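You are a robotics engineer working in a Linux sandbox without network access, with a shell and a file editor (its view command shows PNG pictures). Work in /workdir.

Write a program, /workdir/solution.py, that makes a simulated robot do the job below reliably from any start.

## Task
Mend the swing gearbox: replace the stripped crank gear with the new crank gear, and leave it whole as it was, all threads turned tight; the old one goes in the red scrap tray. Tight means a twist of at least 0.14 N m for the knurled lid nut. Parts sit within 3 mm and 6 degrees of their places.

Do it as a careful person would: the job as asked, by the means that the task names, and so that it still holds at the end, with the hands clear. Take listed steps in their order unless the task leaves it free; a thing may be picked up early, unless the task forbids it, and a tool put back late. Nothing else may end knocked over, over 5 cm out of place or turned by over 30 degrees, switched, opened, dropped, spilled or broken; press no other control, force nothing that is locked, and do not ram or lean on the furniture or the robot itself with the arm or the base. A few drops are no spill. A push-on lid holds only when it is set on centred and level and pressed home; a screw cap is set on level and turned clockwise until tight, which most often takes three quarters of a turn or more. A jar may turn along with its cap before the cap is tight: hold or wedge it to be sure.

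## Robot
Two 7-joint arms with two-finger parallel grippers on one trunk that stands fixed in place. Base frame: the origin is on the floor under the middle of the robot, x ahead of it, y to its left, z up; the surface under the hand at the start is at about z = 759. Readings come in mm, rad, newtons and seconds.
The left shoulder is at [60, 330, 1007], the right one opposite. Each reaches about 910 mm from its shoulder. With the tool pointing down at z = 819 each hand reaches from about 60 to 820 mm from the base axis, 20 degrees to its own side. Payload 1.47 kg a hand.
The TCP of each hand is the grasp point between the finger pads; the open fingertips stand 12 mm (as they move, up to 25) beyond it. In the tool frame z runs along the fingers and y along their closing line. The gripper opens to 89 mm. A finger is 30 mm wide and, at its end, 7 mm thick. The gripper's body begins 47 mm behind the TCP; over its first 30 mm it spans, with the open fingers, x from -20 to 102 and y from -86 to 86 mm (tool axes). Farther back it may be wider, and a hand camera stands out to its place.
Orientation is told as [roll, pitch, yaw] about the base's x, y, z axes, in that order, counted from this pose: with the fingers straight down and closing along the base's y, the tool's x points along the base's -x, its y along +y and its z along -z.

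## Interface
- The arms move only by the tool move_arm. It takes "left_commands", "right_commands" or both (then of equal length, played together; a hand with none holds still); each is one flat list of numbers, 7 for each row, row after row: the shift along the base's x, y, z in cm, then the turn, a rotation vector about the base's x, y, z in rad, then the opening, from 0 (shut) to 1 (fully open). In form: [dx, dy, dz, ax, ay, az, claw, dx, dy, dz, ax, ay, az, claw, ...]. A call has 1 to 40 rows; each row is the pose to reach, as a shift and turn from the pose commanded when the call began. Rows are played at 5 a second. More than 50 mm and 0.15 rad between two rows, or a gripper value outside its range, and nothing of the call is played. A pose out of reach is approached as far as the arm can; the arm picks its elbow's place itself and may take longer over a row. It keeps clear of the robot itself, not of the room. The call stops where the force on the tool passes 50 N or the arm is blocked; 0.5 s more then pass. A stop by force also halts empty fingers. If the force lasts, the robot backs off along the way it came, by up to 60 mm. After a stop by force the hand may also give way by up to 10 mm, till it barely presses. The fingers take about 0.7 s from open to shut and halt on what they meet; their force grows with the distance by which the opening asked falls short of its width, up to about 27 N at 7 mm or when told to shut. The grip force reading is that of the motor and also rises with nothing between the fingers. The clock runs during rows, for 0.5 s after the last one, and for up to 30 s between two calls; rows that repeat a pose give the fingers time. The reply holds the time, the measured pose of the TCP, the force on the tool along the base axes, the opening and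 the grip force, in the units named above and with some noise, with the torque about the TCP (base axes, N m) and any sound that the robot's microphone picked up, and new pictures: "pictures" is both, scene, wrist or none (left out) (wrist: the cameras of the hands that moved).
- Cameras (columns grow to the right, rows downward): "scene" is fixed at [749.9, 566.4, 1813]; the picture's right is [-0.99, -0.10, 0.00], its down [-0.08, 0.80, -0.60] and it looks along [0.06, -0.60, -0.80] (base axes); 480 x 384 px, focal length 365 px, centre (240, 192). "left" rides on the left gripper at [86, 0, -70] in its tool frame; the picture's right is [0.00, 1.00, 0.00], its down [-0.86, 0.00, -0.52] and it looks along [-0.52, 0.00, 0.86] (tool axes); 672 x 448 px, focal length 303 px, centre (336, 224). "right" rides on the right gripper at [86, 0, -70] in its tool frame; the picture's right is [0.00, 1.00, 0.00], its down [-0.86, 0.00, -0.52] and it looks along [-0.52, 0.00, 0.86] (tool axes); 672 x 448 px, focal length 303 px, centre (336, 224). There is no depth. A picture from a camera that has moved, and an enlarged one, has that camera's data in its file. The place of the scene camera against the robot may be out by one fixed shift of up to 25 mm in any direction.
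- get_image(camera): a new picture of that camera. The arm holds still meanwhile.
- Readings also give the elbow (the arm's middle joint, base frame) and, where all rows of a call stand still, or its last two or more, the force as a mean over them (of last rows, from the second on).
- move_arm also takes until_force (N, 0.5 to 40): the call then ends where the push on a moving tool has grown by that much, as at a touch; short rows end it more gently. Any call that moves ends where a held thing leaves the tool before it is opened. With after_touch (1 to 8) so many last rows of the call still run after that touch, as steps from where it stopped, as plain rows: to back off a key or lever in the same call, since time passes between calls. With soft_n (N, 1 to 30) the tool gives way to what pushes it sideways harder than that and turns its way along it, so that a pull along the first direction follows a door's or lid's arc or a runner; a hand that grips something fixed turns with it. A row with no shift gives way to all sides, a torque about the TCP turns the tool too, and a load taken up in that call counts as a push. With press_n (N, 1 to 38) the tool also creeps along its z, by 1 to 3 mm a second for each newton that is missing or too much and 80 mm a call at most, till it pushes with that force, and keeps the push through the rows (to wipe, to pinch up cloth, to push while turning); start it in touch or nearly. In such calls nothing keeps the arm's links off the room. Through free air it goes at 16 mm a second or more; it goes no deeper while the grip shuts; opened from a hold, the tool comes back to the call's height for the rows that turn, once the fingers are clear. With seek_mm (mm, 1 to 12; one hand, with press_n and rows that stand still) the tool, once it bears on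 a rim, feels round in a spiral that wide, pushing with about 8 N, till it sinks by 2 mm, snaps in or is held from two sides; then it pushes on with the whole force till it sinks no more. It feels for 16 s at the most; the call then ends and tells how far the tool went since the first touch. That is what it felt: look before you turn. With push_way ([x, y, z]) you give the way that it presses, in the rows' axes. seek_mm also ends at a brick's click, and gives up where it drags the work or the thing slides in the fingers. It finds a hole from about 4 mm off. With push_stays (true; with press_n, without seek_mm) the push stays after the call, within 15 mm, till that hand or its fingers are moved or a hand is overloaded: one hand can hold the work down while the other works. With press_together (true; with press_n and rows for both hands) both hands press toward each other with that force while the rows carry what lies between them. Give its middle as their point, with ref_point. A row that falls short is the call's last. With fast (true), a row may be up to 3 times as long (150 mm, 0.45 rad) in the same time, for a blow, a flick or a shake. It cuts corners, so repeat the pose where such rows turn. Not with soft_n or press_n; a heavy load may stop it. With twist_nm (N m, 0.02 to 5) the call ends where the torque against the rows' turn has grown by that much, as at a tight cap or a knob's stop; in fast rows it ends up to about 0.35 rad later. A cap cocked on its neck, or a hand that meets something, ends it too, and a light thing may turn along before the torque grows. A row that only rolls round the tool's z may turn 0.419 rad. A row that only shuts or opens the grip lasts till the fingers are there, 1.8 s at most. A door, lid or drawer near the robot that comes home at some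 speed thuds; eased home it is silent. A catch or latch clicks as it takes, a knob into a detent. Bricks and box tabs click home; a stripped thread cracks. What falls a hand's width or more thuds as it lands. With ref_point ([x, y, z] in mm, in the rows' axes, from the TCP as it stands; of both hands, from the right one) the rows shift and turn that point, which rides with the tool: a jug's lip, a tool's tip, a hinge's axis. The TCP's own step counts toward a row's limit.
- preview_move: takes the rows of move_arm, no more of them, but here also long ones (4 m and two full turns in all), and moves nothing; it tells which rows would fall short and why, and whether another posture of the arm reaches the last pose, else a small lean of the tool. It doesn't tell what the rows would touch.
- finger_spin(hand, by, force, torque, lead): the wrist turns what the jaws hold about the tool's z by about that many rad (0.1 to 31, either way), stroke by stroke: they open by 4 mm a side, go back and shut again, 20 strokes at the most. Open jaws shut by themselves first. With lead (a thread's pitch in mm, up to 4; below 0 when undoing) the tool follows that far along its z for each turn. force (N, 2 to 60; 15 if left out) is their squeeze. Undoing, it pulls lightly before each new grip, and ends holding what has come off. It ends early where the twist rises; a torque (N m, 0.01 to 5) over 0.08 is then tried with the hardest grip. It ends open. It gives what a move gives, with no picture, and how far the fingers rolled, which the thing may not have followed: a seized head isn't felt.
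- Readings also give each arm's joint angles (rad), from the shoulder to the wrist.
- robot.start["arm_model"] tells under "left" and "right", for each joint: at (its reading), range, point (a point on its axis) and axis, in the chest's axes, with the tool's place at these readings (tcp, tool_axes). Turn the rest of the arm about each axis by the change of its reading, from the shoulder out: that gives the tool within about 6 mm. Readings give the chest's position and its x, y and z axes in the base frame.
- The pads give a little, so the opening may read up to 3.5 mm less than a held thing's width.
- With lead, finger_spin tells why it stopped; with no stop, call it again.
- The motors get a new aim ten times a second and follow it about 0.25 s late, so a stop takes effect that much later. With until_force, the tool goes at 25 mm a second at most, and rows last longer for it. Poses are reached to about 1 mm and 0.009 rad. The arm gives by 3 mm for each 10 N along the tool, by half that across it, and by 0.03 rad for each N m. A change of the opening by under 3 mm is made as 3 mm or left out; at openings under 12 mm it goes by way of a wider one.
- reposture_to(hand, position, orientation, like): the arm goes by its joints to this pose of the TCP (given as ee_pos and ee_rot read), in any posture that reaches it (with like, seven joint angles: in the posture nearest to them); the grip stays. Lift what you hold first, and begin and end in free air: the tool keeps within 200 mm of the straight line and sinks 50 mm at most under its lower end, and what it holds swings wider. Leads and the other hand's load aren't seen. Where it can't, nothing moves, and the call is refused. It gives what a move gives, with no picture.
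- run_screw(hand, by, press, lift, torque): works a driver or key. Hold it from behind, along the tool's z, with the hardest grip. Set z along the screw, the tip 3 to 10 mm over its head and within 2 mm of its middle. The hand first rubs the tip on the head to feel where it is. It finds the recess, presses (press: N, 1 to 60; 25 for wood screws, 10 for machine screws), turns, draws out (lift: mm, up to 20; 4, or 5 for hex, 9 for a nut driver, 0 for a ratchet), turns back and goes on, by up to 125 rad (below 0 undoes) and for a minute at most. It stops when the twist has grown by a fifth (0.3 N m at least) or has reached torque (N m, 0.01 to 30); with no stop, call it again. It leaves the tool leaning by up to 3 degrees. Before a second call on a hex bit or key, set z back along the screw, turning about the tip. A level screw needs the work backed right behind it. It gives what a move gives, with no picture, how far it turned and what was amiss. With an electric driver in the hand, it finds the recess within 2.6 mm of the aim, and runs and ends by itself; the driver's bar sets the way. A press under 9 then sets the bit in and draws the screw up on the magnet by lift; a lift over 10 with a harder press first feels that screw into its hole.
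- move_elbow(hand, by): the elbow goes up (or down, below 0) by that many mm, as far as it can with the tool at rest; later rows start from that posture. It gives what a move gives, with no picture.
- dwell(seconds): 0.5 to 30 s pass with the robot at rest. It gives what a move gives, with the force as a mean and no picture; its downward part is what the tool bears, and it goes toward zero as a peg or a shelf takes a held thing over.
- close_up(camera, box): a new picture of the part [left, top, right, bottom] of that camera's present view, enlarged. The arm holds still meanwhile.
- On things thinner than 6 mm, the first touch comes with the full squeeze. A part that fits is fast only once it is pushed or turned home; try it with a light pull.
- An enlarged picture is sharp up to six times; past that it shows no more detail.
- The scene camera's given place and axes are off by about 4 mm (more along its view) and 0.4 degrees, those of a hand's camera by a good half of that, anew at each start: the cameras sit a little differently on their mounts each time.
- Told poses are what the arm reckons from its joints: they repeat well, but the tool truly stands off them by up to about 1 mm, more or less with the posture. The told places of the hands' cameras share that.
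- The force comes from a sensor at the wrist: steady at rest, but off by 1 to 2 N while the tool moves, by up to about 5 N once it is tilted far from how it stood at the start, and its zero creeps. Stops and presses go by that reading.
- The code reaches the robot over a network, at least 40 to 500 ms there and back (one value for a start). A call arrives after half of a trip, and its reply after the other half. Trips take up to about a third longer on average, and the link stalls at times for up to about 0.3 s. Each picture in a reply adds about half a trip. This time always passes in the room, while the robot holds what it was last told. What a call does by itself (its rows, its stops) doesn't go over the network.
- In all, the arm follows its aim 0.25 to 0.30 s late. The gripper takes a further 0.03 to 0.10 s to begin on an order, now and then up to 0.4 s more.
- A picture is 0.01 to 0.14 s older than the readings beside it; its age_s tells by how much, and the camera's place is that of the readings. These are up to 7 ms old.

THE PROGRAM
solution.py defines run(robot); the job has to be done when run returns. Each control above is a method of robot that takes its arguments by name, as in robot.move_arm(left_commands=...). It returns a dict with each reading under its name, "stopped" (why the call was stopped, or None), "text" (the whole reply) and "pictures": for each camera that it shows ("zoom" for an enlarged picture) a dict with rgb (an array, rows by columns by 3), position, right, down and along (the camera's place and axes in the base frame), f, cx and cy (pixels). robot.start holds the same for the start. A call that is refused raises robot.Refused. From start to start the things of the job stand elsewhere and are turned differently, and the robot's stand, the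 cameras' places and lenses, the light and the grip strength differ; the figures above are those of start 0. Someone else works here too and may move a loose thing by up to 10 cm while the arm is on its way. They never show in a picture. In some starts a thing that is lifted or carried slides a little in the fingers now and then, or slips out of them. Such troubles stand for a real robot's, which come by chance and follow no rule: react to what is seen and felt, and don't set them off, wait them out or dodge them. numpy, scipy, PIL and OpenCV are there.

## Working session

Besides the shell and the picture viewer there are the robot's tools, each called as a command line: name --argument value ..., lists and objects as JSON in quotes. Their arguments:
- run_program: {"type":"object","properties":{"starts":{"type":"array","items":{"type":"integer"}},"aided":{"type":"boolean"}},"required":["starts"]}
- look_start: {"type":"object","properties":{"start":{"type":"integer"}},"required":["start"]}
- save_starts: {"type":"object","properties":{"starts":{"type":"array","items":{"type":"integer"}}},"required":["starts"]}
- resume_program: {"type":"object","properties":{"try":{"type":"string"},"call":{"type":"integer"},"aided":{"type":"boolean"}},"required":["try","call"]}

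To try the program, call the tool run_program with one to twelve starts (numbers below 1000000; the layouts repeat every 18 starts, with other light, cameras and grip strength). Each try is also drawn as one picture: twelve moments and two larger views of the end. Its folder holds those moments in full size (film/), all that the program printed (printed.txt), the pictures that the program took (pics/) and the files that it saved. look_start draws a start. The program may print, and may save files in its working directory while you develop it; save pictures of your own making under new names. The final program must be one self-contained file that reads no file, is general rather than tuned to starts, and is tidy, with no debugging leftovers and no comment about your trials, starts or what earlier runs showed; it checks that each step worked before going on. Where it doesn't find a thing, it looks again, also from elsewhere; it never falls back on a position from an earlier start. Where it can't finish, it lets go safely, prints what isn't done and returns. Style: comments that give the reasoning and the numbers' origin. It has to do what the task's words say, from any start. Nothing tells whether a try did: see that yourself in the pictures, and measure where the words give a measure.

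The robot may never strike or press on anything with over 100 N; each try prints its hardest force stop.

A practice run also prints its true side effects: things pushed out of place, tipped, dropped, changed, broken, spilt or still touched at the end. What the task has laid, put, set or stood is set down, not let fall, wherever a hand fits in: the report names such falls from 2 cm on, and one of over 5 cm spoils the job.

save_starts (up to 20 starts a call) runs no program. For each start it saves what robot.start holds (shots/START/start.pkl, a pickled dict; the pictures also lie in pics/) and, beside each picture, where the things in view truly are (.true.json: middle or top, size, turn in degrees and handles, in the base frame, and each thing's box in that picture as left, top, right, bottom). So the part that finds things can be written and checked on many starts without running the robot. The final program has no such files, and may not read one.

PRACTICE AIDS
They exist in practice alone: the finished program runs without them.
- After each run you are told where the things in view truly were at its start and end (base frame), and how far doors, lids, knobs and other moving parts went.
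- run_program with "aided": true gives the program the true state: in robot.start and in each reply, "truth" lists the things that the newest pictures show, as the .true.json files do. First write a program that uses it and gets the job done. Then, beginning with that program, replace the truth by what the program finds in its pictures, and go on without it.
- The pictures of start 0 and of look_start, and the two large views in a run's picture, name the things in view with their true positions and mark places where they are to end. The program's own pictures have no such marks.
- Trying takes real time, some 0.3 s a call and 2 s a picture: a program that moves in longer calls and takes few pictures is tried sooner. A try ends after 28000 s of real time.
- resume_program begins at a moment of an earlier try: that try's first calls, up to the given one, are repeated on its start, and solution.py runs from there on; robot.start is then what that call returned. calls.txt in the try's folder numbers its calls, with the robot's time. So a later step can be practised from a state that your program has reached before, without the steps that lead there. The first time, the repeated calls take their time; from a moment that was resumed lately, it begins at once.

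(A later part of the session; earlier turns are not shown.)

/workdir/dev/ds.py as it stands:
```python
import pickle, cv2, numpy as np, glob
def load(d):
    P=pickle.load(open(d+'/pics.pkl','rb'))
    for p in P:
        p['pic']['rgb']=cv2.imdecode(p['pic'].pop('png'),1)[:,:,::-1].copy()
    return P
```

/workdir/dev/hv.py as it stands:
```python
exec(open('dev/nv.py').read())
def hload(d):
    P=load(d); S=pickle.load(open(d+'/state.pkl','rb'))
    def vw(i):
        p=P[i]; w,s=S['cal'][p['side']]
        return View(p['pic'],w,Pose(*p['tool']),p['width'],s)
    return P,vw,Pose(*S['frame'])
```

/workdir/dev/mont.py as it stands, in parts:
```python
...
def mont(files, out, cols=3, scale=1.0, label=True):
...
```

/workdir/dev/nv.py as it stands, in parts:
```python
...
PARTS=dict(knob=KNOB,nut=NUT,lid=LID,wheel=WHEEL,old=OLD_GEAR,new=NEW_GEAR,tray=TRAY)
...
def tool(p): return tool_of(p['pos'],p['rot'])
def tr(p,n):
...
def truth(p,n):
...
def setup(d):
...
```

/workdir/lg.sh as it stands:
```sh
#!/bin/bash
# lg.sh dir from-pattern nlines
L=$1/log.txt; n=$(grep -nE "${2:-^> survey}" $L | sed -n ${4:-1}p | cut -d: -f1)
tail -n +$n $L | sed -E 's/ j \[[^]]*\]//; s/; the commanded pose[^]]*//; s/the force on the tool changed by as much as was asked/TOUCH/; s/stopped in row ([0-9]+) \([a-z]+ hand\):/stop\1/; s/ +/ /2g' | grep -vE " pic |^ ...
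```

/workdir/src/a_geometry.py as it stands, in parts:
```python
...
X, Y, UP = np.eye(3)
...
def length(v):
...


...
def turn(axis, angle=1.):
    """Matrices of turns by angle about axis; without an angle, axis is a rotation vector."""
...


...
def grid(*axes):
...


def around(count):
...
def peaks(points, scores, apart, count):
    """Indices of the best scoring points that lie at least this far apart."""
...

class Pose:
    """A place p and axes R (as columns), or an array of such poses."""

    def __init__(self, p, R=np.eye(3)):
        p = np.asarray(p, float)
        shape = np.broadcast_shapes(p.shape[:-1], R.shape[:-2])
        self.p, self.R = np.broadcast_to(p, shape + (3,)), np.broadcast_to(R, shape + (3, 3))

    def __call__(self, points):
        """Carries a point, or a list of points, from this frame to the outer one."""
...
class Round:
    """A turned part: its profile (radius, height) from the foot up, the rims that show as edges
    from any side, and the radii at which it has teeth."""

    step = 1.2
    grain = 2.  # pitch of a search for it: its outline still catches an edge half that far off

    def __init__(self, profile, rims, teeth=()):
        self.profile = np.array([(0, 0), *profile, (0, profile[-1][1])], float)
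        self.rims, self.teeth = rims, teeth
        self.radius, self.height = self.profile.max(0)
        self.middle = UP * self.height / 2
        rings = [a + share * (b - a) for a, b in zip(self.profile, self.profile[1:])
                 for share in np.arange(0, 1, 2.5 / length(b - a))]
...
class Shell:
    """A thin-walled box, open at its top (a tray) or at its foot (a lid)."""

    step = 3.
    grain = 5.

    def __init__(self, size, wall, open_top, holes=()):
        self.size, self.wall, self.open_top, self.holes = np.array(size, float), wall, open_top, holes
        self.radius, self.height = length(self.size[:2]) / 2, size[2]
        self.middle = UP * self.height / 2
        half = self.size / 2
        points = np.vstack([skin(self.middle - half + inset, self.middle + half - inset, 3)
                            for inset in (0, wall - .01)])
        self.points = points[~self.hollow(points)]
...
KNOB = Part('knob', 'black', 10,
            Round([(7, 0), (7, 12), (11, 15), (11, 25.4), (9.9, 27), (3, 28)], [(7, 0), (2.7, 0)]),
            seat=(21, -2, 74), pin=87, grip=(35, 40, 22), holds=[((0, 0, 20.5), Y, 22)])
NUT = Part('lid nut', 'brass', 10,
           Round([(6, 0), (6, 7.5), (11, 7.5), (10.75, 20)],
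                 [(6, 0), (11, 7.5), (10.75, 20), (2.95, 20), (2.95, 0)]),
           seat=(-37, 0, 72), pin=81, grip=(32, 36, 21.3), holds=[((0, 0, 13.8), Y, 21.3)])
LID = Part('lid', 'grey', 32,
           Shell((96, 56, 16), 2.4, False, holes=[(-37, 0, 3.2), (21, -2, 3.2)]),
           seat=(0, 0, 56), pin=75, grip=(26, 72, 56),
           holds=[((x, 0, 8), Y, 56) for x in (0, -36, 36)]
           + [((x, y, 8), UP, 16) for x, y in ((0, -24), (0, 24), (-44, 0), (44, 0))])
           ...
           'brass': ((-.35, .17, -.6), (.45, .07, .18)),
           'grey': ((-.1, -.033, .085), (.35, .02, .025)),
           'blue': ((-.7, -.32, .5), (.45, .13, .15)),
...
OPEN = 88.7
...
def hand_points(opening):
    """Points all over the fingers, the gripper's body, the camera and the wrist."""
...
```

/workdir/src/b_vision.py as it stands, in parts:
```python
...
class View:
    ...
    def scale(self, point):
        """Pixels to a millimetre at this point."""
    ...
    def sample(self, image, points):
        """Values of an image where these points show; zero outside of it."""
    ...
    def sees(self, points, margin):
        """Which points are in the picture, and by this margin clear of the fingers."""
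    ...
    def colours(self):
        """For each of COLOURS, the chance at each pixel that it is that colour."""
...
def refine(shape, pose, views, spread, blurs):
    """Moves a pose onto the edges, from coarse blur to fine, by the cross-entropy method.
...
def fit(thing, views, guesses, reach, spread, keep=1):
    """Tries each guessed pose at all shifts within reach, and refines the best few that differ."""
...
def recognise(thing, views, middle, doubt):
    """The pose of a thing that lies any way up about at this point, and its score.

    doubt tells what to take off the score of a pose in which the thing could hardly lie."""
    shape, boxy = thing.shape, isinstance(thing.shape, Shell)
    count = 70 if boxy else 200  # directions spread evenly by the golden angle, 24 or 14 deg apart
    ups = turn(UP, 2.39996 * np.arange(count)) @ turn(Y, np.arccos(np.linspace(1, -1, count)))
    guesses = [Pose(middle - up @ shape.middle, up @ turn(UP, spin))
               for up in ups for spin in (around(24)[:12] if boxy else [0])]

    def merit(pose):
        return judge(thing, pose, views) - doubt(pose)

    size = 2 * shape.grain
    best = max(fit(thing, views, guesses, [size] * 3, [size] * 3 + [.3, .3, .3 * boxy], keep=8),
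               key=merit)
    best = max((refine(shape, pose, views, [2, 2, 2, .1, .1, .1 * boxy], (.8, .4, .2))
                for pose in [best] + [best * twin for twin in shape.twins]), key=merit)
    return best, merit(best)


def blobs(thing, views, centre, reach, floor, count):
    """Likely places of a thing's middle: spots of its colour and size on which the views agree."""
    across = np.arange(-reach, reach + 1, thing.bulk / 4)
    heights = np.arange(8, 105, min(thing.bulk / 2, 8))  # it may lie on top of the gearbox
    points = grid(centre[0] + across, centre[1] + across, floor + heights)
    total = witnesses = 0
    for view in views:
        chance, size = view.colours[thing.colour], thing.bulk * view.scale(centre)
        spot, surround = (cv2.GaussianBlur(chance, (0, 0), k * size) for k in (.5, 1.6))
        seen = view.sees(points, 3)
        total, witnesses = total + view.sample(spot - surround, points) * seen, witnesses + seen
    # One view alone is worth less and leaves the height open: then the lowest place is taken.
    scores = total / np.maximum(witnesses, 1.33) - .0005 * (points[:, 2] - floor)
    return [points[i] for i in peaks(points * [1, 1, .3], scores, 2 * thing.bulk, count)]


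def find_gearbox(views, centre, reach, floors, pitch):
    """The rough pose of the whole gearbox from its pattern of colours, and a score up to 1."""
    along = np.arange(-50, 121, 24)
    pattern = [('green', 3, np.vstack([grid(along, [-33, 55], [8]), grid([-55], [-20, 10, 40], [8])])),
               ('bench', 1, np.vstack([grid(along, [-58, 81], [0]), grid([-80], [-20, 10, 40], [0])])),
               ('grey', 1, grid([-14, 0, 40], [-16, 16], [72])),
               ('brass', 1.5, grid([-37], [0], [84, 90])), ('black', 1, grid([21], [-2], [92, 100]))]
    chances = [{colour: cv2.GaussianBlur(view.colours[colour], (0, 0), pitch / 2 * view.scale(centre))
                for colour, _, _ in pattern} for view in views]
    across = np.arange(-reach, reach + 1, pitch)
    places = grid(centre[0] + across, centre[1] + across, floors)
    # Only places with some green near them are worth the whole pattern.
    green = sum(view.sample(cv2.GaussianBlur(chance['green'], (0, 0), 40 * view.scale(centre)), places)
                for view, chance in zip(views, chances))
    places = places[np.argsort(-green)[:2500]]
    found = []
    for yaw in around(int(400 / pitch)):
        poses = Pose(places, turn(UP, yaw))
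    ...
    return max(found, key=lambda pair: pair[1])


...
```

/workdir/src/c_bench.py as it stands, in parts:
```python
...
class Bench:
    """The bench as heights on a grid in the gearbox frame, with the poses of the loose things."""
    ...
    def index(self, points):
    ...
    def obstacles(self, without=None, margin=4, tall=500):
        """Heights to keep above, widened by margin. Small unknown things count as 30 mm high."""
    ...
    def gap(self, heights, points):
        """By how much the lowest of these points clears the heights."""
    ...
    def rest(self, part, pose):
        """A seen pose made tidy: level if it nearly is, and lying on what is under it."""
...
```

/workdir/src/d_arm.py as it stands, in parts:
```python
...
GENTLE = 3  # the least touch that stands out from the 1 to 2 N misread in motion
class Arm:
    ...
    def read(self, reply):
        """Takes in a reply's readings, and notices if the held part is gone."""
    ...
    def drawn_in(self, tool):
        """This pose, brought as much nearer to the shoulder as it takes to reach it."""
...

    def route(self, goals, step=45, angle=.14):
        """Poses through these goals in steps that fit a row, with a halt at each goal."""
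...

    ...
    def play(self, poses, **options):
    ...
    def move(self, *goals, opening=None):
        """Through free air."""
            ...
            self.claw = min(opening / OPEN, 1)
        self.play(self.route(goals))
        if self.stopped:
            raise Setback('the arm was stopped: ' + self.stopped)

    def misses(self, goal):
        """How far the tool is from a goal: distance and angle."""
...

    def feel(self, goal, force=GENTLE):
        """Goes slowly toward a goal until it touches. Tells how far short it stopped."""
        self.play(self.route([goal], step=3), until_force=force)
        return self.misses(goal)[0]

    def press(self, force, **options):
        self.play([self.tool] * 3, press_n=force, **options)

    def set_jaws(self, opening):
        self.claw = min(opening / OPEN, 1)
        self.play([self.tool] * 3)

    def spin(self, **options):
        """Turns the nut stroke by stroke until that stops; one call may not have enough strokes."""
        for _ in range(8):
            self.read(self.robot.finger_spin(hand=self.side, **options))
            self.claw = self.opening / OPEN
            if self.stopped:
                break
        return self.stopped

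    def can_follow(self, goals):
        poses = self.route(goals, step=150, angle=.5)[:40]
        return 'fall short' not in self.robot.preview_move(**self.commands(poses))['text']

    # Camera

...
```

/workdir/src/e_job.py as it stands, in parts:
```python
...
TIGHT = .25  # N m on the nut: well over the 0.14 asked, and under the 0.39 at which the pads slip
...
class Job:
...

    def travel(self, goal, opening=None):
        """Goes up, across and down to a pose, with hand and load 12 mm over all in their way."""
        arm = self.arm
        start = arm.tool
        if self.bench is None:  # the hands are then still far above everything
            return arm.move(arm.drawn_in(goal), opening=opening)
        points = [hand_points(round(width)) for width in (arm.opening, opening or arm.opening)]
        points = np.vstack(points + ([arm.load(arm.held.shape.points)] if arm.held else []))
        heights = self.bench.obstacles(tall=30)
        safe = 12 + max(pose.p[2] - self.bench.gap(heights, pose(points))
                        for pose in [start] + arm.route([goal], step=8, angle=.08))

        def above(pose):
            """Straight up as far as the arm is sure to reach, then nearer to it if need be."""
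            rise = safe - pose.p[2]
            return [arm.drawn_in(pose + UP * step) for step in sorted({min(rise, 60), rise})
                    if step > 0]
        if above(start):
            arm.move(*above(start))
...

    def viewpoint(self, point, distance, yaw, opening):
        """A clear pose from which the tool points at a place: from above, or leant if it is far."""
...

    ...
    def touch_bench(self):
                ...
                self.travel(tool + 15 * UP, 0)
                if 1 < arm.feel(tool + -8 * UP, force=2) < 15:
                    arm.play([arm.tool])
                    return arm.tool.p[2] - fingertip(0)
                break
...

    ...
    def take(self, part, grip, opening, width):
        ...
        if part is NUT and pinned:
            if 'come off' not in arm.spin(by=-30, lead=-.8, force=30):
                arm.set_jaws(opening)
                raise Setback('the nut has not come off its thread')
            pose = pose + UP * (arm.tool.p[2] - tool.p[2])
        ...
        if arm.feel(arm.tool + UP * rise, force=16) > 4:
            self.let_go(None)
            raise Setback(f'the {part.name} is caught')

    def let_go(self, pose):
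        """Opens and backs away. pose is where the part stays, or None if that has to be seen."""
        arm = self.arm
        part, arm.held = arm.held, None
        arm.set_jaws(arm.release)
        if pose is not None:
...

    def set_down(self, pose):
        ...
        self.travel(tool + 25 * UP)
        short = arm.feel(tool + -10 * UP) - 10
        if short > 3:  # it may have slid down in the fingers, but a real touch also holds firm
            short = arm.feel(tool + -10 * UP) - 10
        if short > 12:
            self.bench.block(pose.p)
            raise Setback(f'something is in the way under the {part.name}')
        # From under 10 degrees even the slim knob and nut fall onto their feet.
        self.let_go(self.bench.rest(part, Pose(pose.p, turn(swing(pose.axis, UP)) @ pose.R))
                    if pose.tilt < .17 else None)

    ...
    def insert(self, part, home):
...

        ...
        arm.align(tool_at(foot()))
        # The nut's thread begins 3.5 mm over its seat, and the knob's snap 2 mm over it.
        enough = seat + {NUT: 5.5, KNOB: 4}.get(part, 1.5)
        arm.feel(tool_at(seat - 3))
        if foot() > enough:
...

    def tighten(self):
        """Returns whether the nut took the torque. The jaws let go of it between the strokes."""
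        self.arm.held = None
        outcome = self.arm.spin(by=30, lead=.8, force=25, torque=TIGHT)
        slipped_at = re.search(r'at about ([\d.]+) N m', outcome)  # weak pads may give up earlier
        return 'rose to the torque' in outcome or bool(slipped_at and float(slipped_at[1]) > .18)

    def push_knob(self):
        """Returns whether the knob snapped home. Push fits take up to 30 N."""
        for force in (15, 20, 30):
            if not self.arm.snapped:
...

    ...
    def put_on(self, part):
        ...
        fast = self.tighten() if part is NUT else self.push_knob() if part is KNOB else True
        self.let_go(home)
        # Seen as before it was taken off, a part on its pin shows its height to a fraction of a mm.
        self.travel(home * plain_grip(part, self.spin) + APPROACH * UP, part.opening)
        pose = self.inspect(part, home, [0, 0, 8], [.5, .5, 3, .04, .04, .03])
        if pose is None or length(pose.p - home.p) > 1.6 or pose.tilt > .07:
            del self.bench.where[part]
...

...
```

```bash
cd /workdir; grep -E "#14[5-9]|#15[0-9]" runs/032_start7/log.txt | grep pic; grep -A3 "> touch_bench" runs/032_start*/log.txt | grep until | cut -c1-140; cat > /tmp/h1.py <<'E'
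exec(open('dev/hv.py').read())
P,vw,F=hload('runs/032_start7')
I=[i for i,p in enumerate(P) if 146<=int(p['tag'])<=170]
print([(i,P[i]['tag']) for i in I], tr(P[I[1]],'lid'))
mont([P[i]['pic']['rgb'][:,:,::-1].copy() for i in I[:3]+I[-3:]],'v/a.png',3,.75)
E
python /tmp/h1.py
```

```text
   #147 pic 24
   #149 pic 25
   #151 pic 26
   #153 pic 27
   #155 pic 28
   #157 pic 29
   #159 pic 30
runs/032_start1/log.txt-  #15 t43.3 r 9r <[ 710.  -143.5  782.3] yaw -91 lean 0> F [0.  0.  0.7] w 0.0 j [-1.01  1.3  -0.87] {'until_force':
runs/032_start10/log.txt-  #15 t37.4 r 9r <[ 545.3 -149.7  783.2] yaw -45 lean 0> F [-0.3 -0.2  0. ] w 0.0 j [ 0.28  0.69 -2.19] {'until_for
runs/032_start4/log.txt-  #15 t34.9 r 9r <[ 529.8 -163.   783. ] yaw -90 lean 0> F [-0.3 -0.2  0.9] w 0.0 j [ 0.67  0.77 -1.69] {'until_forc
runs/032_start5/log.txt-  #15 t37.1 l 9r <[524.3 366.8 792.2] yaw -45 lean 0> F [-0.2 -0.1  0.2] w 0.0 j [-0.39  0.65  2.56] {'until_force':
runs/032_start6/log.txt-  #15 t44.4 l 9r <[530.3 -42.8 783.3] yaw -90 lean 0> F [-0.3 -0.1  0.5] w 0.0 j [0.3  0.85 2.06] {'until_force': 2}
runs/032_start7/log.txt-  #15 t40.4 l 9r <[ 479.7 -122.4  783.6] yaw -90 lean 0> F [-0.5 -0.1  0. ] w 0.0 j [0.7  1.02 2.01] {'until_force':
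runs/032_start8/log.txt-  #15 t40.0 l 9r <[530.5 -73.3 791.9] yaw -89 lean 0> F [-0.2  0.2  0. ] w 0.0 j [0.3  0.9  2.11] {'until_force': 2}
runs/032_start9/log.txt-  #15 t35.9 r 9r <[660.    7.9 783.3] yaw -90 lean 0> F [-0.3 -0.1  0.7] w 0.0 j [ 0.73  1.21 -1.36] {'until_force':
[(24, '147'), (25, '149'), (26, '151'), (27, '153'), (28, '155'), (29, '157'), (30, '159'), (31, '161'), (32, '163'), (33, '165'), (34, '167'), (35, '169')] {'name': 'gearbox lid', 'centre': [543.0, -83.0, 825.0], 'size': [96.0, 56.0, 16.0], 'yaw': -94.0, 'tilt': 41, 'foot_top_z': [795.0, 856.0]}
```

View /workdir/v/a.png

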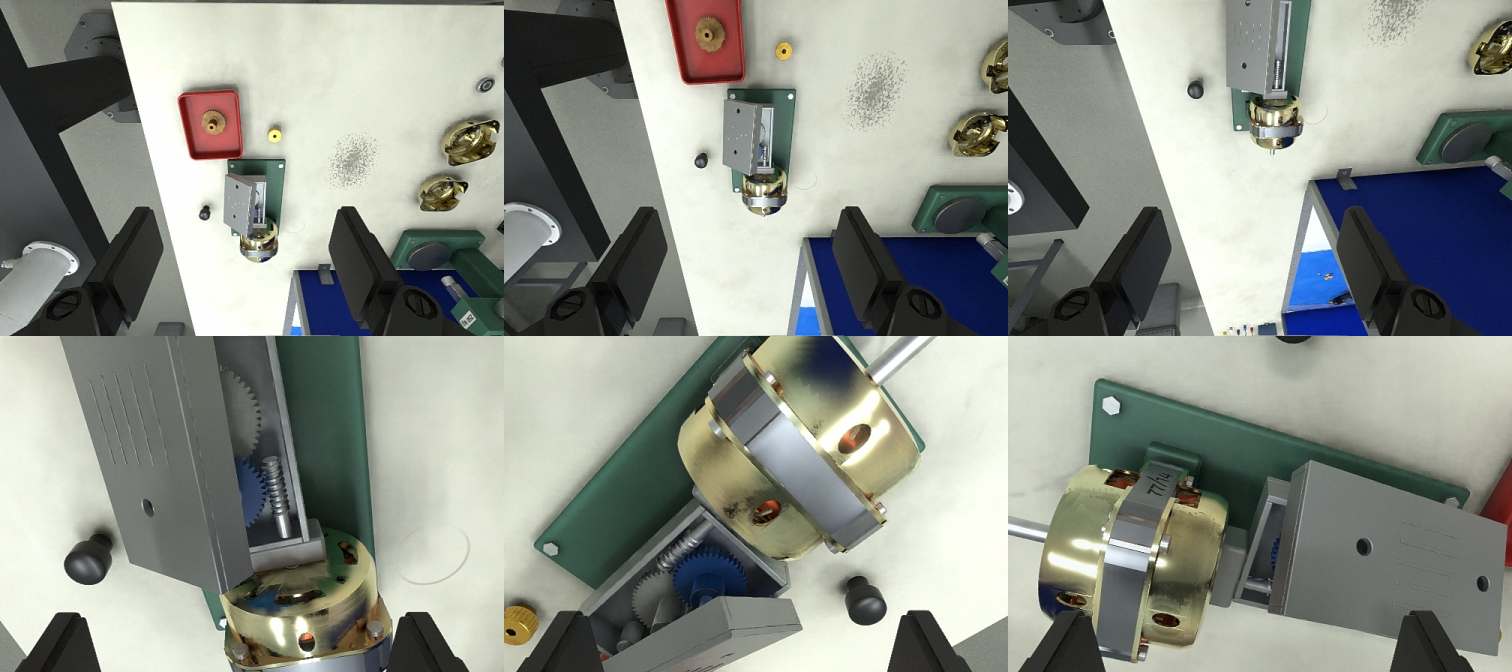

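```bash
cd /workdir; cat > /tmp/h3.py <<'E'
exec(open('dev/hv.py').read())
def bl(thing, views, centre, reach, floor, count):
    across = np.arange(-reach, reach + 1, thing.bulk / 4)
    heights = np.arange(8, 105, min(thing.bulk / 2, 8))
    points = grid(centre[0] + across, centre[1] + across, floor + heights)
    total = witnesses = 0
    for view in views:
        chance, size = view.colours[thing.colour], thing.bulk * view.scale(centre)
        spot, surround = (cv2.GaussianBlur(chance, (0, 0), k * size) for k in (.5, 1.6))
        seen = view.sees(points, 3)
        total, witnesses = total + view.sample(spot - surround, points) * seen, witnesses + seen
    scores = total / np.maximum(witnesses, 1.33) - .0005 * (points[:, 2] - floor)
    return [(points[i],scores[i]) for i in peaks(points * [1, 1, .3], scores, 2 * thing.bulk, count)]
P,vw,F=hload('runs/032_start7')
V=[vw(i) for i in (24,25,26)]
for p,s in bl(LID,V,F([-30,20,0]),300,759,6): print(p,round(s,2))
mont([np.dstack([np.uint8(255*v.colours['grey'])]*3) for v in V+[vw(33),vw(34),vw(35)]],'v/a.png',3,.75)
for d in sorted(glob.glob('runs/025_*')):
    P,vw,sh=setup(d)
    for i,p in enumerate(P):
        if p['tag'].startswith('fell') and P[i-1]['tag']!=p['tag']:
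            n=p['tag'][5:]; o=tr(P[i+1],n) or tr(p,n)
            if not o: continue
            c=np.array(o['centre']); r=bl(PARTS[n],[vw(p),vw(P[i+1])],np.array([570,0,759.]),300,759,4)
            print(d[-2:],n,o.get('tilt'),c[2],[(int(length(q-c)),round(float(s),2)) for q,s in r])
E
python /tmp/h3.py
```

```text
[ 558.84 -130.53  767.  ] 0.33
[ 646.84 -362.53  863.  ] 0.33
[566.84 -42.53 863.  ] 0.29
[414.84  77.47 799.  ] 0.23
[406.84 -42.53 767.  ] 0.16
[326.84 149.47 775.  ] 0.15
21 knob 0 781.0 [(7, 0.52), (120, 0.38), (240, 0.34), (223, 0.29)]
21 nut 180 769.0 [(6, 0.36), (60, 0.33), (319, 0.25), (301, 0.24)]
21 lid 180 767.0 [(2, 0.55), (110, 0.42), (139, 0.3), (154, 0.19)]
21 wheel 126 13.0 [(899, 0.03), (1109, 0.02), (880, 0.02), (1138, 0.01)]
21 old 15 776.0 [(13, 0.42), (78, 0.39), (172, 0.12), (169, 0.1)]
21 new 0 772.0 [(11, 0.32), (60, 0.29), (20, 0.16), (99, 0.14)]
32 knob 92 778.0 [(8, 0.52), (120, 0.37), (249, 0.3), (127, 0.3)]
32 nut 153 773.0 [(9, 0.33), (53, 0.3), (96, 0.28), (301, 0.23)]
32 lid 0 767.0 [(15, 0.57), (100, 0.41), (149, 0.32), (189, 0.19)]
32 wheel 126 772.0 [(17, 0.4), (84, 0.2), (17, 0.14), (88, 0.11)]
32 old 121 776.0 [(13, 0.13), (240, 0.11), (67, 0.1), (231, 0.09)]
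32 new 0 772.0 [(10, 0.32), (56, 0.24), (126, 0.15), (94, 0.14)]
34 knob 0 865.0 [(11, 0.42), (141, 0.38), (99, 0.32), (68, 0.28)]
35 knob 92 770.0 [(3, 0.58), (32, 0.39), (121, 0.36), (146, 0.29)]
35 nut 154 773.0 [(9, 0.3), (51, 0.28), (95, 0.22), (331, 0.22)]
35 lid 25 782.0 [(25, 0.39), (86, 0.32), (164, 0.22), (147, 0.11)]
35 wheel 0 780.0 [(15, 0.53), (41, 0.44), (93, 0.3), (140, 0.02)]
35 old 0 772.0 [(11, 0.43), (57, 0.34), (103, 0.23), (83, 0.17)]
35 new 0 772.0 [(12, 0.42), (48, 0.29), (83, 0.26), (18, 0.25)]
38 knob 42 774.0 [(18, 0.49), (151, 0.39), (52, 0.31), (160, 0.29)]
38 nut 180 769.0 [(6, 0.33), (53, 0.3), (407, 0.25), (101, 0.24)]
38 lid 180 767.0 [(2, 0.53), (112, 0.42), (136, 0.27), (317, 0.27)]
38 wheel 90 15.0 [(1086, 0.04), (1001, 0.04), (1020, 0.03), (1027, 0.03)]
38 old 0 772.0 [(15, 0.45), (29, 0.38), (93, 0.33), (88, 0.19)]
38 new 0 772.0 [(11, 0.38), (49, 0.31), (153, 0.18), (342, 0.17)]
39 knob 104 772.0 [(7, 0.56), (118, 0.38), (32, 0.35), (120, 0.3)]
39 nut 180 769.0 [(6, 0.43), (32, 0.38), (75, 0.36), (471, 0.21)]
39 lid 0 767.0 [(30, 0.55), (89, 0.38), (152, 0.3), (248, 0.2)]
39 wheel 0 772.0 [(3, 0.52), (53, 0.29), (95, 0.21), (23, 0.04)]
39 old 0 776.0 [(12, 0.38), (74, 0.34), (243, 0.11), (241, 0.11)]
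39 new 0 772.0 [(11, 0.3), (42, 0.24), (20, 0.17), (88, 0.15)]
41 knob 75 769.0 [(689, 0.36), (664, 0.35), (630, 0.34), (606, 0.33)]
41 nut 55 769.0 [(226, 0.06), (691, -0.0), (681, -0.0), (674, -0.0)]
41 lid 0 767.0 [(490, 0.46), (920, 0.17), (853, 0.16), (793, 0.15)]
41 wheel 0 772.0 [(718, -0.0), (673, -0.0), (781, -0.0), (780, -0.0)]
41 old 0 772.0 [(305, 0.0), (863, -0.0), (775, -0.0), (834, -0.0)]
41 new 0 772.0 [(384, 0.21), (407, 0.16), (381, 0.15), (243, 0.12)]
46 knob 74 769.0 [(5, 0.58), (158, 0.35), (36, 0.32), (342, 0.32)]
46 nut 155 773.0 [(10, 0.34), (53, 0.31), (96, 0.29), (393, 0.26)]
46 lid 23 791.0 [(37, 0.47), (79, 0.39), (453, 0.37), (393, 0.29)]
46 wheel 136 816.0 [(17, 0.23), (27, 0.18), (60, 0.14), (349, 0.05)]
```

View /workdir/v/a.png

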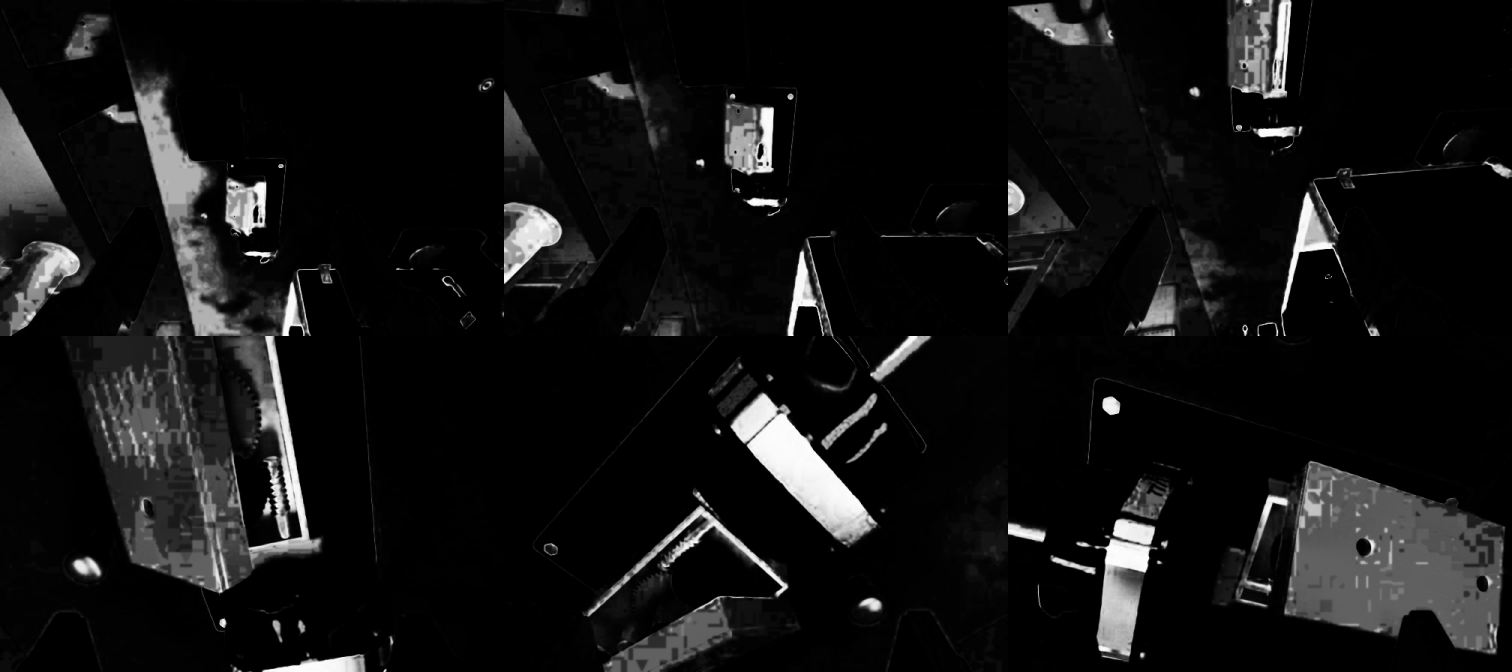

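```bash
cd /workdir; python - <<'E'
p='src/d_arm.py'; s=open(p).read()
old=s[s.index("    def feel(self"):s.index("    def press(self")]
new='''    def feel(self, goal, force=GENTLE):
        """Goes slowly toward a goal until it touches, and tells how far short it stopped. Since
        the force is misread in motion, a touch only counts when another go gets no farther."""
        for _ in range(4):
            before = self.tool.p
            self.play(self.route([goal], step=3), until_force=force)
            if not self.stopped or length(self.tool.p - before) < 1:
                break
        return self.misses(goal)[0]

'''
s=s.replace(old,new)
s=s.replace("""        self.play(self.route(goals))
""","""        # Carried at 125 mm/s, a part that slips out is not flung along and tipped over.
        self.play(self.route(goals, step=25 if self.held else 45))
""")
s=s.replace("def route(self, goals, step=45, angle=.14)","def route(self, goals, step, angle=.14)")
old=s[s.index("    def spin(self"):s.index("    def can_follow")]
new='''    def spin(self, **options):
        """Turns the nut stroke by stroke until that stops, which takes several calls. Tells how
        far the fingers have rolled."""
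        rolled = 0
        for _ in range(8):
            reply = self.robot.finger_spin(hand=self.side, **options)
            self.read(reply)
            self.claw = self.opening / OPEN
            rolled += sum(map(float, re.findall(r'rolled: (-?[\\d.]+)', reply['text'])))
            if self.stopped:
                break
        return rolled

'''
s=s.replace(old,new)
open(p,'w').write(s)

p='src/e_job.py'; s=open(p).read()
old=s[s.index("    def travel(self"):s.index("    def viewpoint(self")]
new='''    def travel(self, goal, opening=None):
        """Goes to a pose like a string drawn taut over all that is in the way, with 12 mm to spare
        for hand and load. Low is safe: from higher up, a part that slips out rolls farther."""
        arm = self.arm
        if self.bench is None:  # the hands are then still far above everything
            return arm.move(arm.drawn_in(goal), opening=opening)
        points = [hand_points(round(width)) for width in (arm.opening, opening or arm.opening)]
        points = np.vstack(points + ([arm.load(arm.held.shape.points)] if arm.held else []))
        # At 22 + 12 mm it also clears a part that someone has moved to where none is known.
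        heights = np.maximum(self.bench.obstacles(tall=30), 22)
        path = [arm.tool] + arm.route([goal], step=5, angle=.05)[:-1]
        lifts = [max(12 - self.bench.gap(heights, pose(points)), 0) for pose in path]
        corners = [arm.drawn_in(path[i] + lifts[i] * UP) for i in upper_hull(lifts)]
        if lifts[0] > 0:
            arm.move(corners[0])
        arm.move(*corners[1:], *[goal] * (lifts[-1] > 0), opening=opening)

'''
s=s.replace(old,new)
s=s.replace("""            if 'come off' not in arm.spin(by=-30, lead=-.8, force=30):
""","""            arm.spin(by=-30, lead=-.8, force=30)
            if 'come off' not in arm.stopped:
""")
old=s[s.index("    def tighten(self"):s.index("    def push_knob")]
new='''    def tighten(self):
        """Returns whether the nut ran down its four turns of thread and then took the torque."""
        arm = self.arm
        arm.held = None  # the jaws let go of it between the strokes
        rolled = arm.spin(by=30, lead=.8, force=25, torque=TIGHT)
        slipped_at = re.search(r'at about ([\\d.]+) N m', arm.stopped)  # weak pads give up earlier
        torque = float(slipped_at[1]) if slipped_at else TIGHT * ('rose to the torque' in arm.stopped)
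        return rolled > 15 and torque > .18

'''
s=s.replace(old,new)
s=s.replace("""    def let_go(self, pose):
        \"\"\"Opens and backs away. pose is where the part stays, or None if that has to be seen.\"\"\"
        arm = self.arm
        part, arm.held = arm.held, None
""","""    def let_go(self, part, pose):
        \"\"\"Opens and backs away. pose is where the part stays, or None if that has to be seen.\"\"\"
        arm = self.arm
        arm.held = None
""")
s=s.replace("self.let_go(None)","self.let_go(part, None)").replace("self.let_go(home)","self.let_go(part, home)").replace("self.let_go(self.bench.rest(","self.let_go(part, self.bench.rest(")
s=s.replace("""        short = arm.feel(tool + -10 * UP) - 10
        if short > 3:  # it may have slid down in the fingers, but a real touch also holds firm
            short = arm.feel(tool + -10 * UP) - 10
        if short > 12:
""","""        if arm.feel(tool + -10 * UP) > 10 + 12:  # more than it could have slid in the fingers
""")
s=s.replace("""                if 1 < arm.feel(tool + -8 * UP, force=2) < 15:
                    arm.play([arm.tool])
""","""                if 1 < arm.feel(tool + -8 * UP) < 15:
""")
s=s.replace("""        # The nut's thread begins 3.5 mm over its seat, and the knob's snap 2 mm over it.
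        enough = seat + {NUT: 5.5, KNOB: 4}.get(part, 1.5)
""","""        # A gear on the teeth of the other is 6 mm too high. The nut's thread begins 3.5 mm over its
        # seat and the knob's snap 2 mm, and on the tips of their pins they are at least 9 mm high.
        enough = seat + (6 if part in (NUT, KNOB) else 3)
""")
s=s.replace("""        # Seen as before it was taken off, a part on its pin shows its height to a fraction of a mm.
""","")
s=s.replace("length(pose.p - home.p) > 1.6 or","length(pose.p - home.p) > 3.5 or")
open(p,'w').write(s)

p='src/a_geometry.py'; s=open(p).read()
s=s.replace('''class Pose:
''','''def upper_hull(values):
    """Indices of the corners of a string drawn taut over evenly spaced values."""
    corners = [0]
    while corners[-1] < len(values) - 1:
        rises = np.array(values[corners[-1] + 1:]) - values[corners[-1]]
        slopes = rises / np.arange(1, len(rises) + 1)
        corners.append(corners[-1] + 1 + np.flatnonzero(slopes > slopes.max() - .01)[-1])
    return corners


class Pose:
''',1)
open(p,'w').write(s)
E
cat > /tmp/h4.py <<'E'
exec(open('dev/nv.py').read())
def hull(thing, views, centre, reach, floor):
    across = np.arange(-reach, reach + 1, thing.bulk / 6)
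    points = grid(centre[0] + across, centre[1] + across, floor + np.arange(4,105,thing.bulk/6))
    vals=[]
    for view in views:
        chance=cv2.GaussianBlur(view.colours[thing.colour],(0,0),.35*thing.bulk*view.scale(centre))
        vals.append(np.where(view.sees(points,0),view.sample(chance,points),.15))
    s=np.prod(np.array(vals)+.05,0)
    top=points[np.argmax(s)]
    w=s*(s>.4*s.max())*(length(points-top)<2*thing.bulk)
    return w@points/w.sum()
for d in sorted(glob.glob('runs/025_*')):
    P,vw,sh=setup(d)
    for i,p in enumerate(P):
        if p['tag'].startswith('lying') and P[i-1]['tag']!=p['tag']:
            n=p['tag'][6:]; o=tr(P[i+1],n) or tr(p,n)
            if not o or o['centre'][2]<700: continue
            c=np.array(o['centre']); V=[vw(q) for q in P[i:i+3]]; part=PARTS[n]
            g=c+[5,-5,0]
            print(d[-2:],n,o.get('tilt'),c[2],blobs(part,V,g,2*part.bulk,759,1)[0]-c,hull(part,V,g,2*part.bulk,759)-c)
E
python /tmp/h4.py
```

```text
21 knob 0 781.0 [2.5 0.  6. ] [2.12 0.06 6.11]
21 nut 180 769.0 [0.  2.5 3. ] [0.19 0.93 3.04]
21 lid 180 767.0 [ 5. -5.  0.] [ 3.17 -0.74 12.78]
21 old 15 776.0 [-6.25 -8.75 -9.  ] [-2.56 -6.67  0.2 ]
21 new 0 772.0 [-2.5  -8.75 -5.  ] [-0.61 -4.85  0.75]
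32 knob 92 778.0 [2.5 5.  4. ] [1.74 3.03 3.02]
32 nut 153 773.0 [ 2.5 -5.  -6. ] [ 0.84 -0.92 -1.02]
32 lid 0 767.0 [-3. -5.  0.] [ 0.28 -3.06 15.94]
32 wheel 126 772.0 [-1.5  -8.25 -5.  ] [-2.73 -0.87  2.13]
32 old 121 776.0 [ 1.25 -5.   13.5 ] [-0.22 -5.65  9.09]
32 new 0 772.0 [-6.25 -5.   -5.  ] [-2.19 -2.09  1.16]
34 knob 0 865.0 [ 0.  -2.5 -3. ] [ 0.13 -1.69 -5.58]
35 knob 92 770.0 [-2.5  0.  -3. ] [-0.94 -0.56  2.22]
35 nut 154 773.0 [-2.5  0.   9. ] [-1.44 -0.04 10.08]
35 lid 25 782.0 [-3. -5. -7.] [-3.25 -6.45  4.61]
35 wheel 0 780.0 [ 5.   -1.75 -6.5 ] [ 1.88 -0.98 -0.81]
35 old 0 772.0 [ 5. -5. -5.] [ 2.05 -4.13 -1.26]
35 new 0 772.0 [ 5.   -8.75 -5.  ] [ 1.81 -4.99  1.92]
38 knob 42 774.0 [-2.5 -2.5  8. ] [-2.82 -1.19  9.44]
38 nut 180 769.0 [-2.5  5.  -2. ] [-1.1  4.7  1.2]
38 lid 180 767.0 [ 5. -5.  0.] [ 5.13 -2.44 13.18]
38 old 0 772.0 [-2.5  -8.75 -5.  ] [-0.85 -5.58 -1.73]
38 new 0 772.0 [-6.25 -5.   -5.  ] [ 0.69 -3.66  1.79]
39 knob 104 772.0 [7.5 0.  0. ] [5.09 1.18 1.61]
39 nut 180 769.0 [-2.5  5.  -2. ] [-0.88  4.88  1.85]
39 lid 0 767.0 [ -3. -13.   0.] [ 0.08 -4.44 15.67]
39 wheel 0 772.0 [ 5.   -1.75  1.5 ] [ 1.48 -0.24  3.67]
39 old 0 776.0 [-2.5  -8.75 -9.  ] [ 0.57 -3.31 -2.18]
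39 new 0 772.0 [ 8.75  2.5  -5.  ] [ 1.9  -2.4   4.17]
41 knob 75 769.0 [2.5 0.  3. ] [0.02 2.38 2.2 ]
41 nut 55 769.0 [-2.5 -2.5 -2. ] [-3.06 -1.28  2.25]
41 lid 0 767.0 [  5. -13.   0.] [ 0.64 -0.99 14.26]
41 wheel 0 772.0 [-1.5 -5.  -5. ] [-0.06  1.19  4.56]
41 old 0 772.0 [ 1.25 -5.   -5.  ] [0.6  0.65 0.31]
41 new 0 772.0 [ 5. -5. -5.] [ 0.91 -1.51  2.46]
46 knob 74 769.0 [ 0.  5. -2.] [0.02 2.64 3.  ]
46 nut 155 773.0 [-2.5  5.  -1. ] [-2.49  2.3   0.5 ]
46 lid 23 791.0 [-3.  3. -8.] [ 0.17 -1.15 -2.69]
46 wheel 136 816.0 [-4.75 -8.25 -3.5 ] [-4.54 -3.73 -0.02]
```

```bash
cd /workdir; python - <<'E'
p='src/a_geometry.py'; s=open(p).read()
s=s.replace("grain = 2.  # pitch","grain = 2.6  # pitch").replace("grain = 5.\n","grain = 7.\n")
s=s.replace("'grey': ((-.1, -.033, .085), (.35, .02, .025))","'grey': ((-.3, -.033, .085), (.45, .02, .025))")
open(p,'w').write(s)
p='src/b_vision.py'; s=open(p).read()
s=s.replace("""    guesses = [Pose(middle - up @ shape.middle, up @ turn(UP, spin))
               for up in ups for spin in (around(24)[:12] if boxy else [0])]
""","""    if boxy:  # its twins cover the other half of the directions, and of the turns about them
        ups = (ups[:count // 2, None] @ turn(UP, around(24)[:12])).reshape(-1, 3, 3)
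    guesses = [Pose(middle - up @ shape.middle, up) for up in ups]
""")
s=s.replace("""    size = 2 * shape.grain
    best = max(fit(thing, views, guesses, [size] * 3, [size] * 3 + [.3, .3, .3 * boxy], keep=8),
               key=merit)
    best = max((refine(shape, pose, views, [2, 2, 2, .1, .1, .1 * boxy], (.8, .4, .2))
                for pose in [best] + [best * twin for twin in shape.twins]), key=merit)
""","""    reach, spread = [3.01 * shape.grain] * 3, [1.5 * shape.grain] * 3 + [.3, .3, .3 * boxy]
    best = max(fit(thing, views, guesses, reach, spread, keep=8), key=merit)
    best = max((refine(shape, pose, views, [2, 2, 2, .1, .1, .1 * boxy], (.8, .4, .2))
                for pose in [best] + [best * twin for twin in shape.twins]), key=merit)
""")
open(p,'w').write(s)
E
cat > /tmp/h5.py <<'E'
exec(open('dev/nv.py').read())
k=int(sys.argv[1])
for d in sorted(glob.glob('runs/025_*'))[k::2]:
    P,vw,sh=setup(d)
    S=[p for p in P if p['tag']=='survey']
    lid=truth(S[0],'lid') or truth(S[1],'lid'); F=Pose(lid.p*[1,1,0]+UP*759,lid.R)
    B=Bench(F,[vw(p) for p in S])
    for i,p in enumerate(P):
        if p['tag'].startswith('lying') and P[i-1]['tag']!=p['tag']:
            n=p['tag'][6:]; o=tr(P[i+1],n) or tr(p,n)
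            if not o or o['centre'][2]<700: continue
            c=np.array(o['centre']); V=[vw(q) for q in P[i:i+3]]; part=PARTS[n]
            t=time.time()
            m=blobs(part,V,c+[5,-5,0],2*part.bulk,759,1)[0]
            q,s=recognise(part,V,m,lambda p:0)
            print(d[-2:],n,o.get('tilt'),round(np.degrees(q.tilt)),q(part.shape.middle)-c,f'{s:.2f} {time.time()-t:.0f}s',flush=True)
E
export OMP_NUM_THREADS=1; python /tmp/h5.py 0 > /tmp/o0 & python /tmp/h5.py 1 > /tmp/o1; wait; sort -k2,2 /tmp/o0 /tmp/o1
```

```text
21 knob 0 1 [ 0.43 -0.77 -1.16] 1.09 7s
32 knob 92 91 [ 0.05 -0.49  2.44] 0.97 8s
34 knob 0 2 [ 1.4  -1.11  0.09] 1.33 7s
35 knob 92 93 [-0.04 -1.08 -0.72] 1.46 6s
38 knob 42 42 [ 0.46 -1.04 -0.79] 1.01 7s
39 knob 104 107 [0.87 0.08 1.62] 1.02 7s
41 knob 75 75 [-0.29  1.62  3.33] 1.40 6s
46 knob 74 71 [-0.52  0.24 -1.61] 1.52 6s
21 lid 180 2 [ 1.1  -0.96 -8.68] 1.43 17s
32 lid 0 1 [-1.84 -0.64 -2.44] 1.43 16s
35 lid 25 25 [-0.74 -0.54  0.14] 1.80 14s
38 lid 180 180 [ 1.17 -0.92 -0.24] 1.67 16s
39 lid 0 3 [ 1.02 -0.58  0.89] 1.70 14s
41 lid 0 2 [-0.48  0.55  1.65] 1.70 15s
46 lid 23 22 [-0.24 -0.28 -2.24] 1.75 13s
21 new 0 1 [ 0.03 -1.23 -0.06] 1.41 9s
32 new 0 5 [-0.13 -0.77  1.74] 1.21 9s
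35 new 0 1 [-0.16 -0.14 -0.37] 1.67 9s
38 new 0 1 [ 0.81 -0.45  0.04] 1.66 10s
39 new 0 1 [ 0.62 -0.02  1.93] 1.33 8s
41 new 0 1 [-0.59  0.88  2.7 ] 1.67 8s
21 nut 180 178 [-0.61 -0.23 -1.68] 1.04 7s
32 nut 153 154 [-0.86 -1.41  1.12] 0.74 9s
35 nut 154 153 [-0.11 -1.38 -1.23] 0.88 7s
38 nut 180 178 [ 1.11 -0.56 -0.95] 1.16 7s
39 nut 180 179 [ 0.78 -0.25  0.86] 0.97 8s
41 nut 55 55 [-0.71  1.38  3.11] 1.31 7s
46 nut 155 155 [ 0.32  0.09 -2.67] 1.06 6s
21 old 15 15 [ 0.05 -1.32  0.53] 1.10 9s
32 old 121 118 [-2.46  0.22  3.35] 0.88 9s
35 old 0 2 [-0.33  0.07 -0.64] 1.60 10s
38 old 0 1 [ 1.43 -0.85  0.09] 1.67 10s
39 old 0 1 [ 0.97 -0.1   1.23] 1.47 8s
41 old 0 2 [-0.48  1.14  2.48] 1.74 9s
32 wheel 126 128 [-1.31 -0.44  1.45] 0.96 9s
35 wheel 0 1 [-0.62 -0.88 -0.25] 1.64 9s
39 wheel 0 0 [0.47 0.21 0.68] 1.65 10s
41 wheel 0 1 [-0.61  0.83  2.3 ] 1.89 9s
46 wheel 136 134 [-0.87 -0.34 -0.96] 1.11 12s
```

```bash
cd /workdir; ./lg.sh runs/032_start8 "^> put_on worm" 32; python - <<'E'
p='src/b_vision.py'; s=open(p).read()
s=s.replace("""    best = max((refine(shape, pose, views, [2, 2, 2, .1, .1, .1 * boxy], (.8, .4, .2))
                for pose in [best] + [best * twin for twin in shape.twins]), key=merit)
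""","""    twins = [fit(thing, views, [best * twin], reach, spread)[0] for twin in shape.twins]
    best = max([best] + twins, key=merit)
""")
old=s[s.index("def blobs("):s.index("def find_gearbox")]
new='''def blobs(thing, views, centre, reach, floor, count, bias=lambda points: 0):
    """Likely places of a thing's middle: spots of its colour and size on which the views agree.
    Such a spot scores 0.3 to 0.6, and bias adds what else is known about the places."""
    across = np.arange(-reach, reach + 1, thing.bulk / 4)
    heights = np.arange(8, 105, min(thing.bulk / 2, 8))  # it may lie on top of the gearbox
    points = grid(centre[0] + across, centre[1] + across, floor + heights)
    total = witnesses = 0
    for view in views:
        chance, size = view.colours[thing.colour], thing.bulk * view.scale(centre)
        spot, surround = (cv2.GaussianBlur(chance, (0, 0), k * size) for k in (.5, 1.6))
        seen = view.sees(points, 3)
        total, witnesses = total + view.sample(spot - surround, points) * seen, witnesses + seen
    # One view alone is worth less and leaves the height open: then the lowest place is taken.
    scores = total / np.maximum(witnesses, 1.33) - .0005 * (points[:, 2] - floor) + bias(points)
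    return [points[i] for i in peaks(points * [1, 1, .3], scores, 2 * thing.bulk, count)]


'''
s=s.replace(old,new)
open(p,'w').write(s)
E
```

```text
> put_on worm wheel 
 > plain_way worm wheel 
 < plain_way <[ 0. 0. 42.5] yaw 0 lean 0> 0.0s 
 > take worm wheel <[ 0. 0. 42.5] yaw 0 lean 0> 28 13 
  #141 t396.2 l 5r <[531.5 -49.8 847.4] yaw -89 lean 0> F [ 0.1 0.9 -0.6] w 28.1 
   judge inspect worm wheel 1.90 <[532. -48.7 759.8] hd -89 tilt 0.0> ERR [-0.03 0.33 0.83]
  #143 t397.6 l 2r <[532.4 -48.7 832.6] yaw -90 lean 0> F [ 0.2 0.9 -0.6] w 28.1 
  #144 t399.1 l 4r <[531.9 -48.9 832.4] yaw -89 lean 0> F [ 0. 1. -0.6] w 28.1 
  #145 t402.1 l 12r <[532.4 -48.3 802.4] yaw -90 lean 0> F [ 0.1 0.9 -0.4] w 28.1 {'until_force': 5} 
  #146 t403.5 l 3r <[532.4 -48.3 802.4] yaw -90 lean 0> F [ 0.2 0.9 -0.3] w 0.0 
  #147 t405.1 l 3r <[532.5 -48.3 802.4] yaw -90 lean 0> F [ 0.1 0.9 -0.4] w 28.1 
  #148 t406.1 l 2r <[531.6 -49.1 832.2] yaw -90 lean 0> F [ 0.3 0.8 -0.6] w 28.1 
 ! take Setback('the fingers did not close on the worm wheel')
! put_on Setback('the fingers did not close on the worm wheel')
> put_on worm wheel 
 > plain_way worm wheel 
  > find worm wheel 
   #149 t407.2 l 2r <[531.6 -48.6 865.7] yaw -90 lean 0> F [ 0.1 0.8 -0.6] w 28.1 
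   #150 t409.2 l 7r <[ 608.5 133.2 1048.9] yaw -90 lean 0> F [ 0. 0.9 -0.7] w 88.8 
   #152 t410.8 l 4r <[ 608.6 6.8 1049.3] yaw -89 lean 0> F [ 0.2 0.9 -0.8] w 88.8 
   #154 t412.4 l 4r <[ 565.7 -81.6 1045. ] yaw -89 lean 12> F [-0.3 0.3 -0.4] w 88.8 
   #156 t417.1 l 8r <[463.4 -19.5 860.2] yaw -101 lean 0> F [ 0. 0.9 -0.7] w 88.8 
   #158 t421.3 l 17r <[463.3 -19.5 860.5] yaw 139 lean 0> F [ 0.1 1. -0.7] w 88.8 
   #160 t425.3 l 16r <[462.6 -19.5 861.4] yaw 19 lean 0> F [ 0.1 0.8 -0.8] w 88.8 
   recognise worm wheel [462.8 -36. 767.83] 1.46 <[462.6 -29.3 759. ] hd 92 tilt 1.3> ERR [-0.24 -0.54 -0.03]
  < find None 9.3s 
 < plain_way <[ 0. 0. 42.5] yaw -15 lean 0> 9.4s 
 > take worm wheel <[ 0. 0. 42.5] yaw -15 lean 0> 28 13 
  #162 t439.1 l 31r <[463.3 -29.9 847.2] yaw -104 lean 0> F [ 0.1 0.8 -0.6] w 28.4 
   judge inspect worm wheel 1.96 <[463. -29.4 759.8] hd -89 tilt 0.0> ERR [-0.03 -0.38 0.83]
  #164 t440.5 l 2r <[462.5 -29.1 832.3] yaw -104 lean 0> F [ 0. 1.4 -0.6] w 28.4 
  #165 t442.0 l 4r <[462.9 -29.8 832.2] yaw -104 lean 0> F [ 0.3 0.8 -0.7] w 28.4 
```

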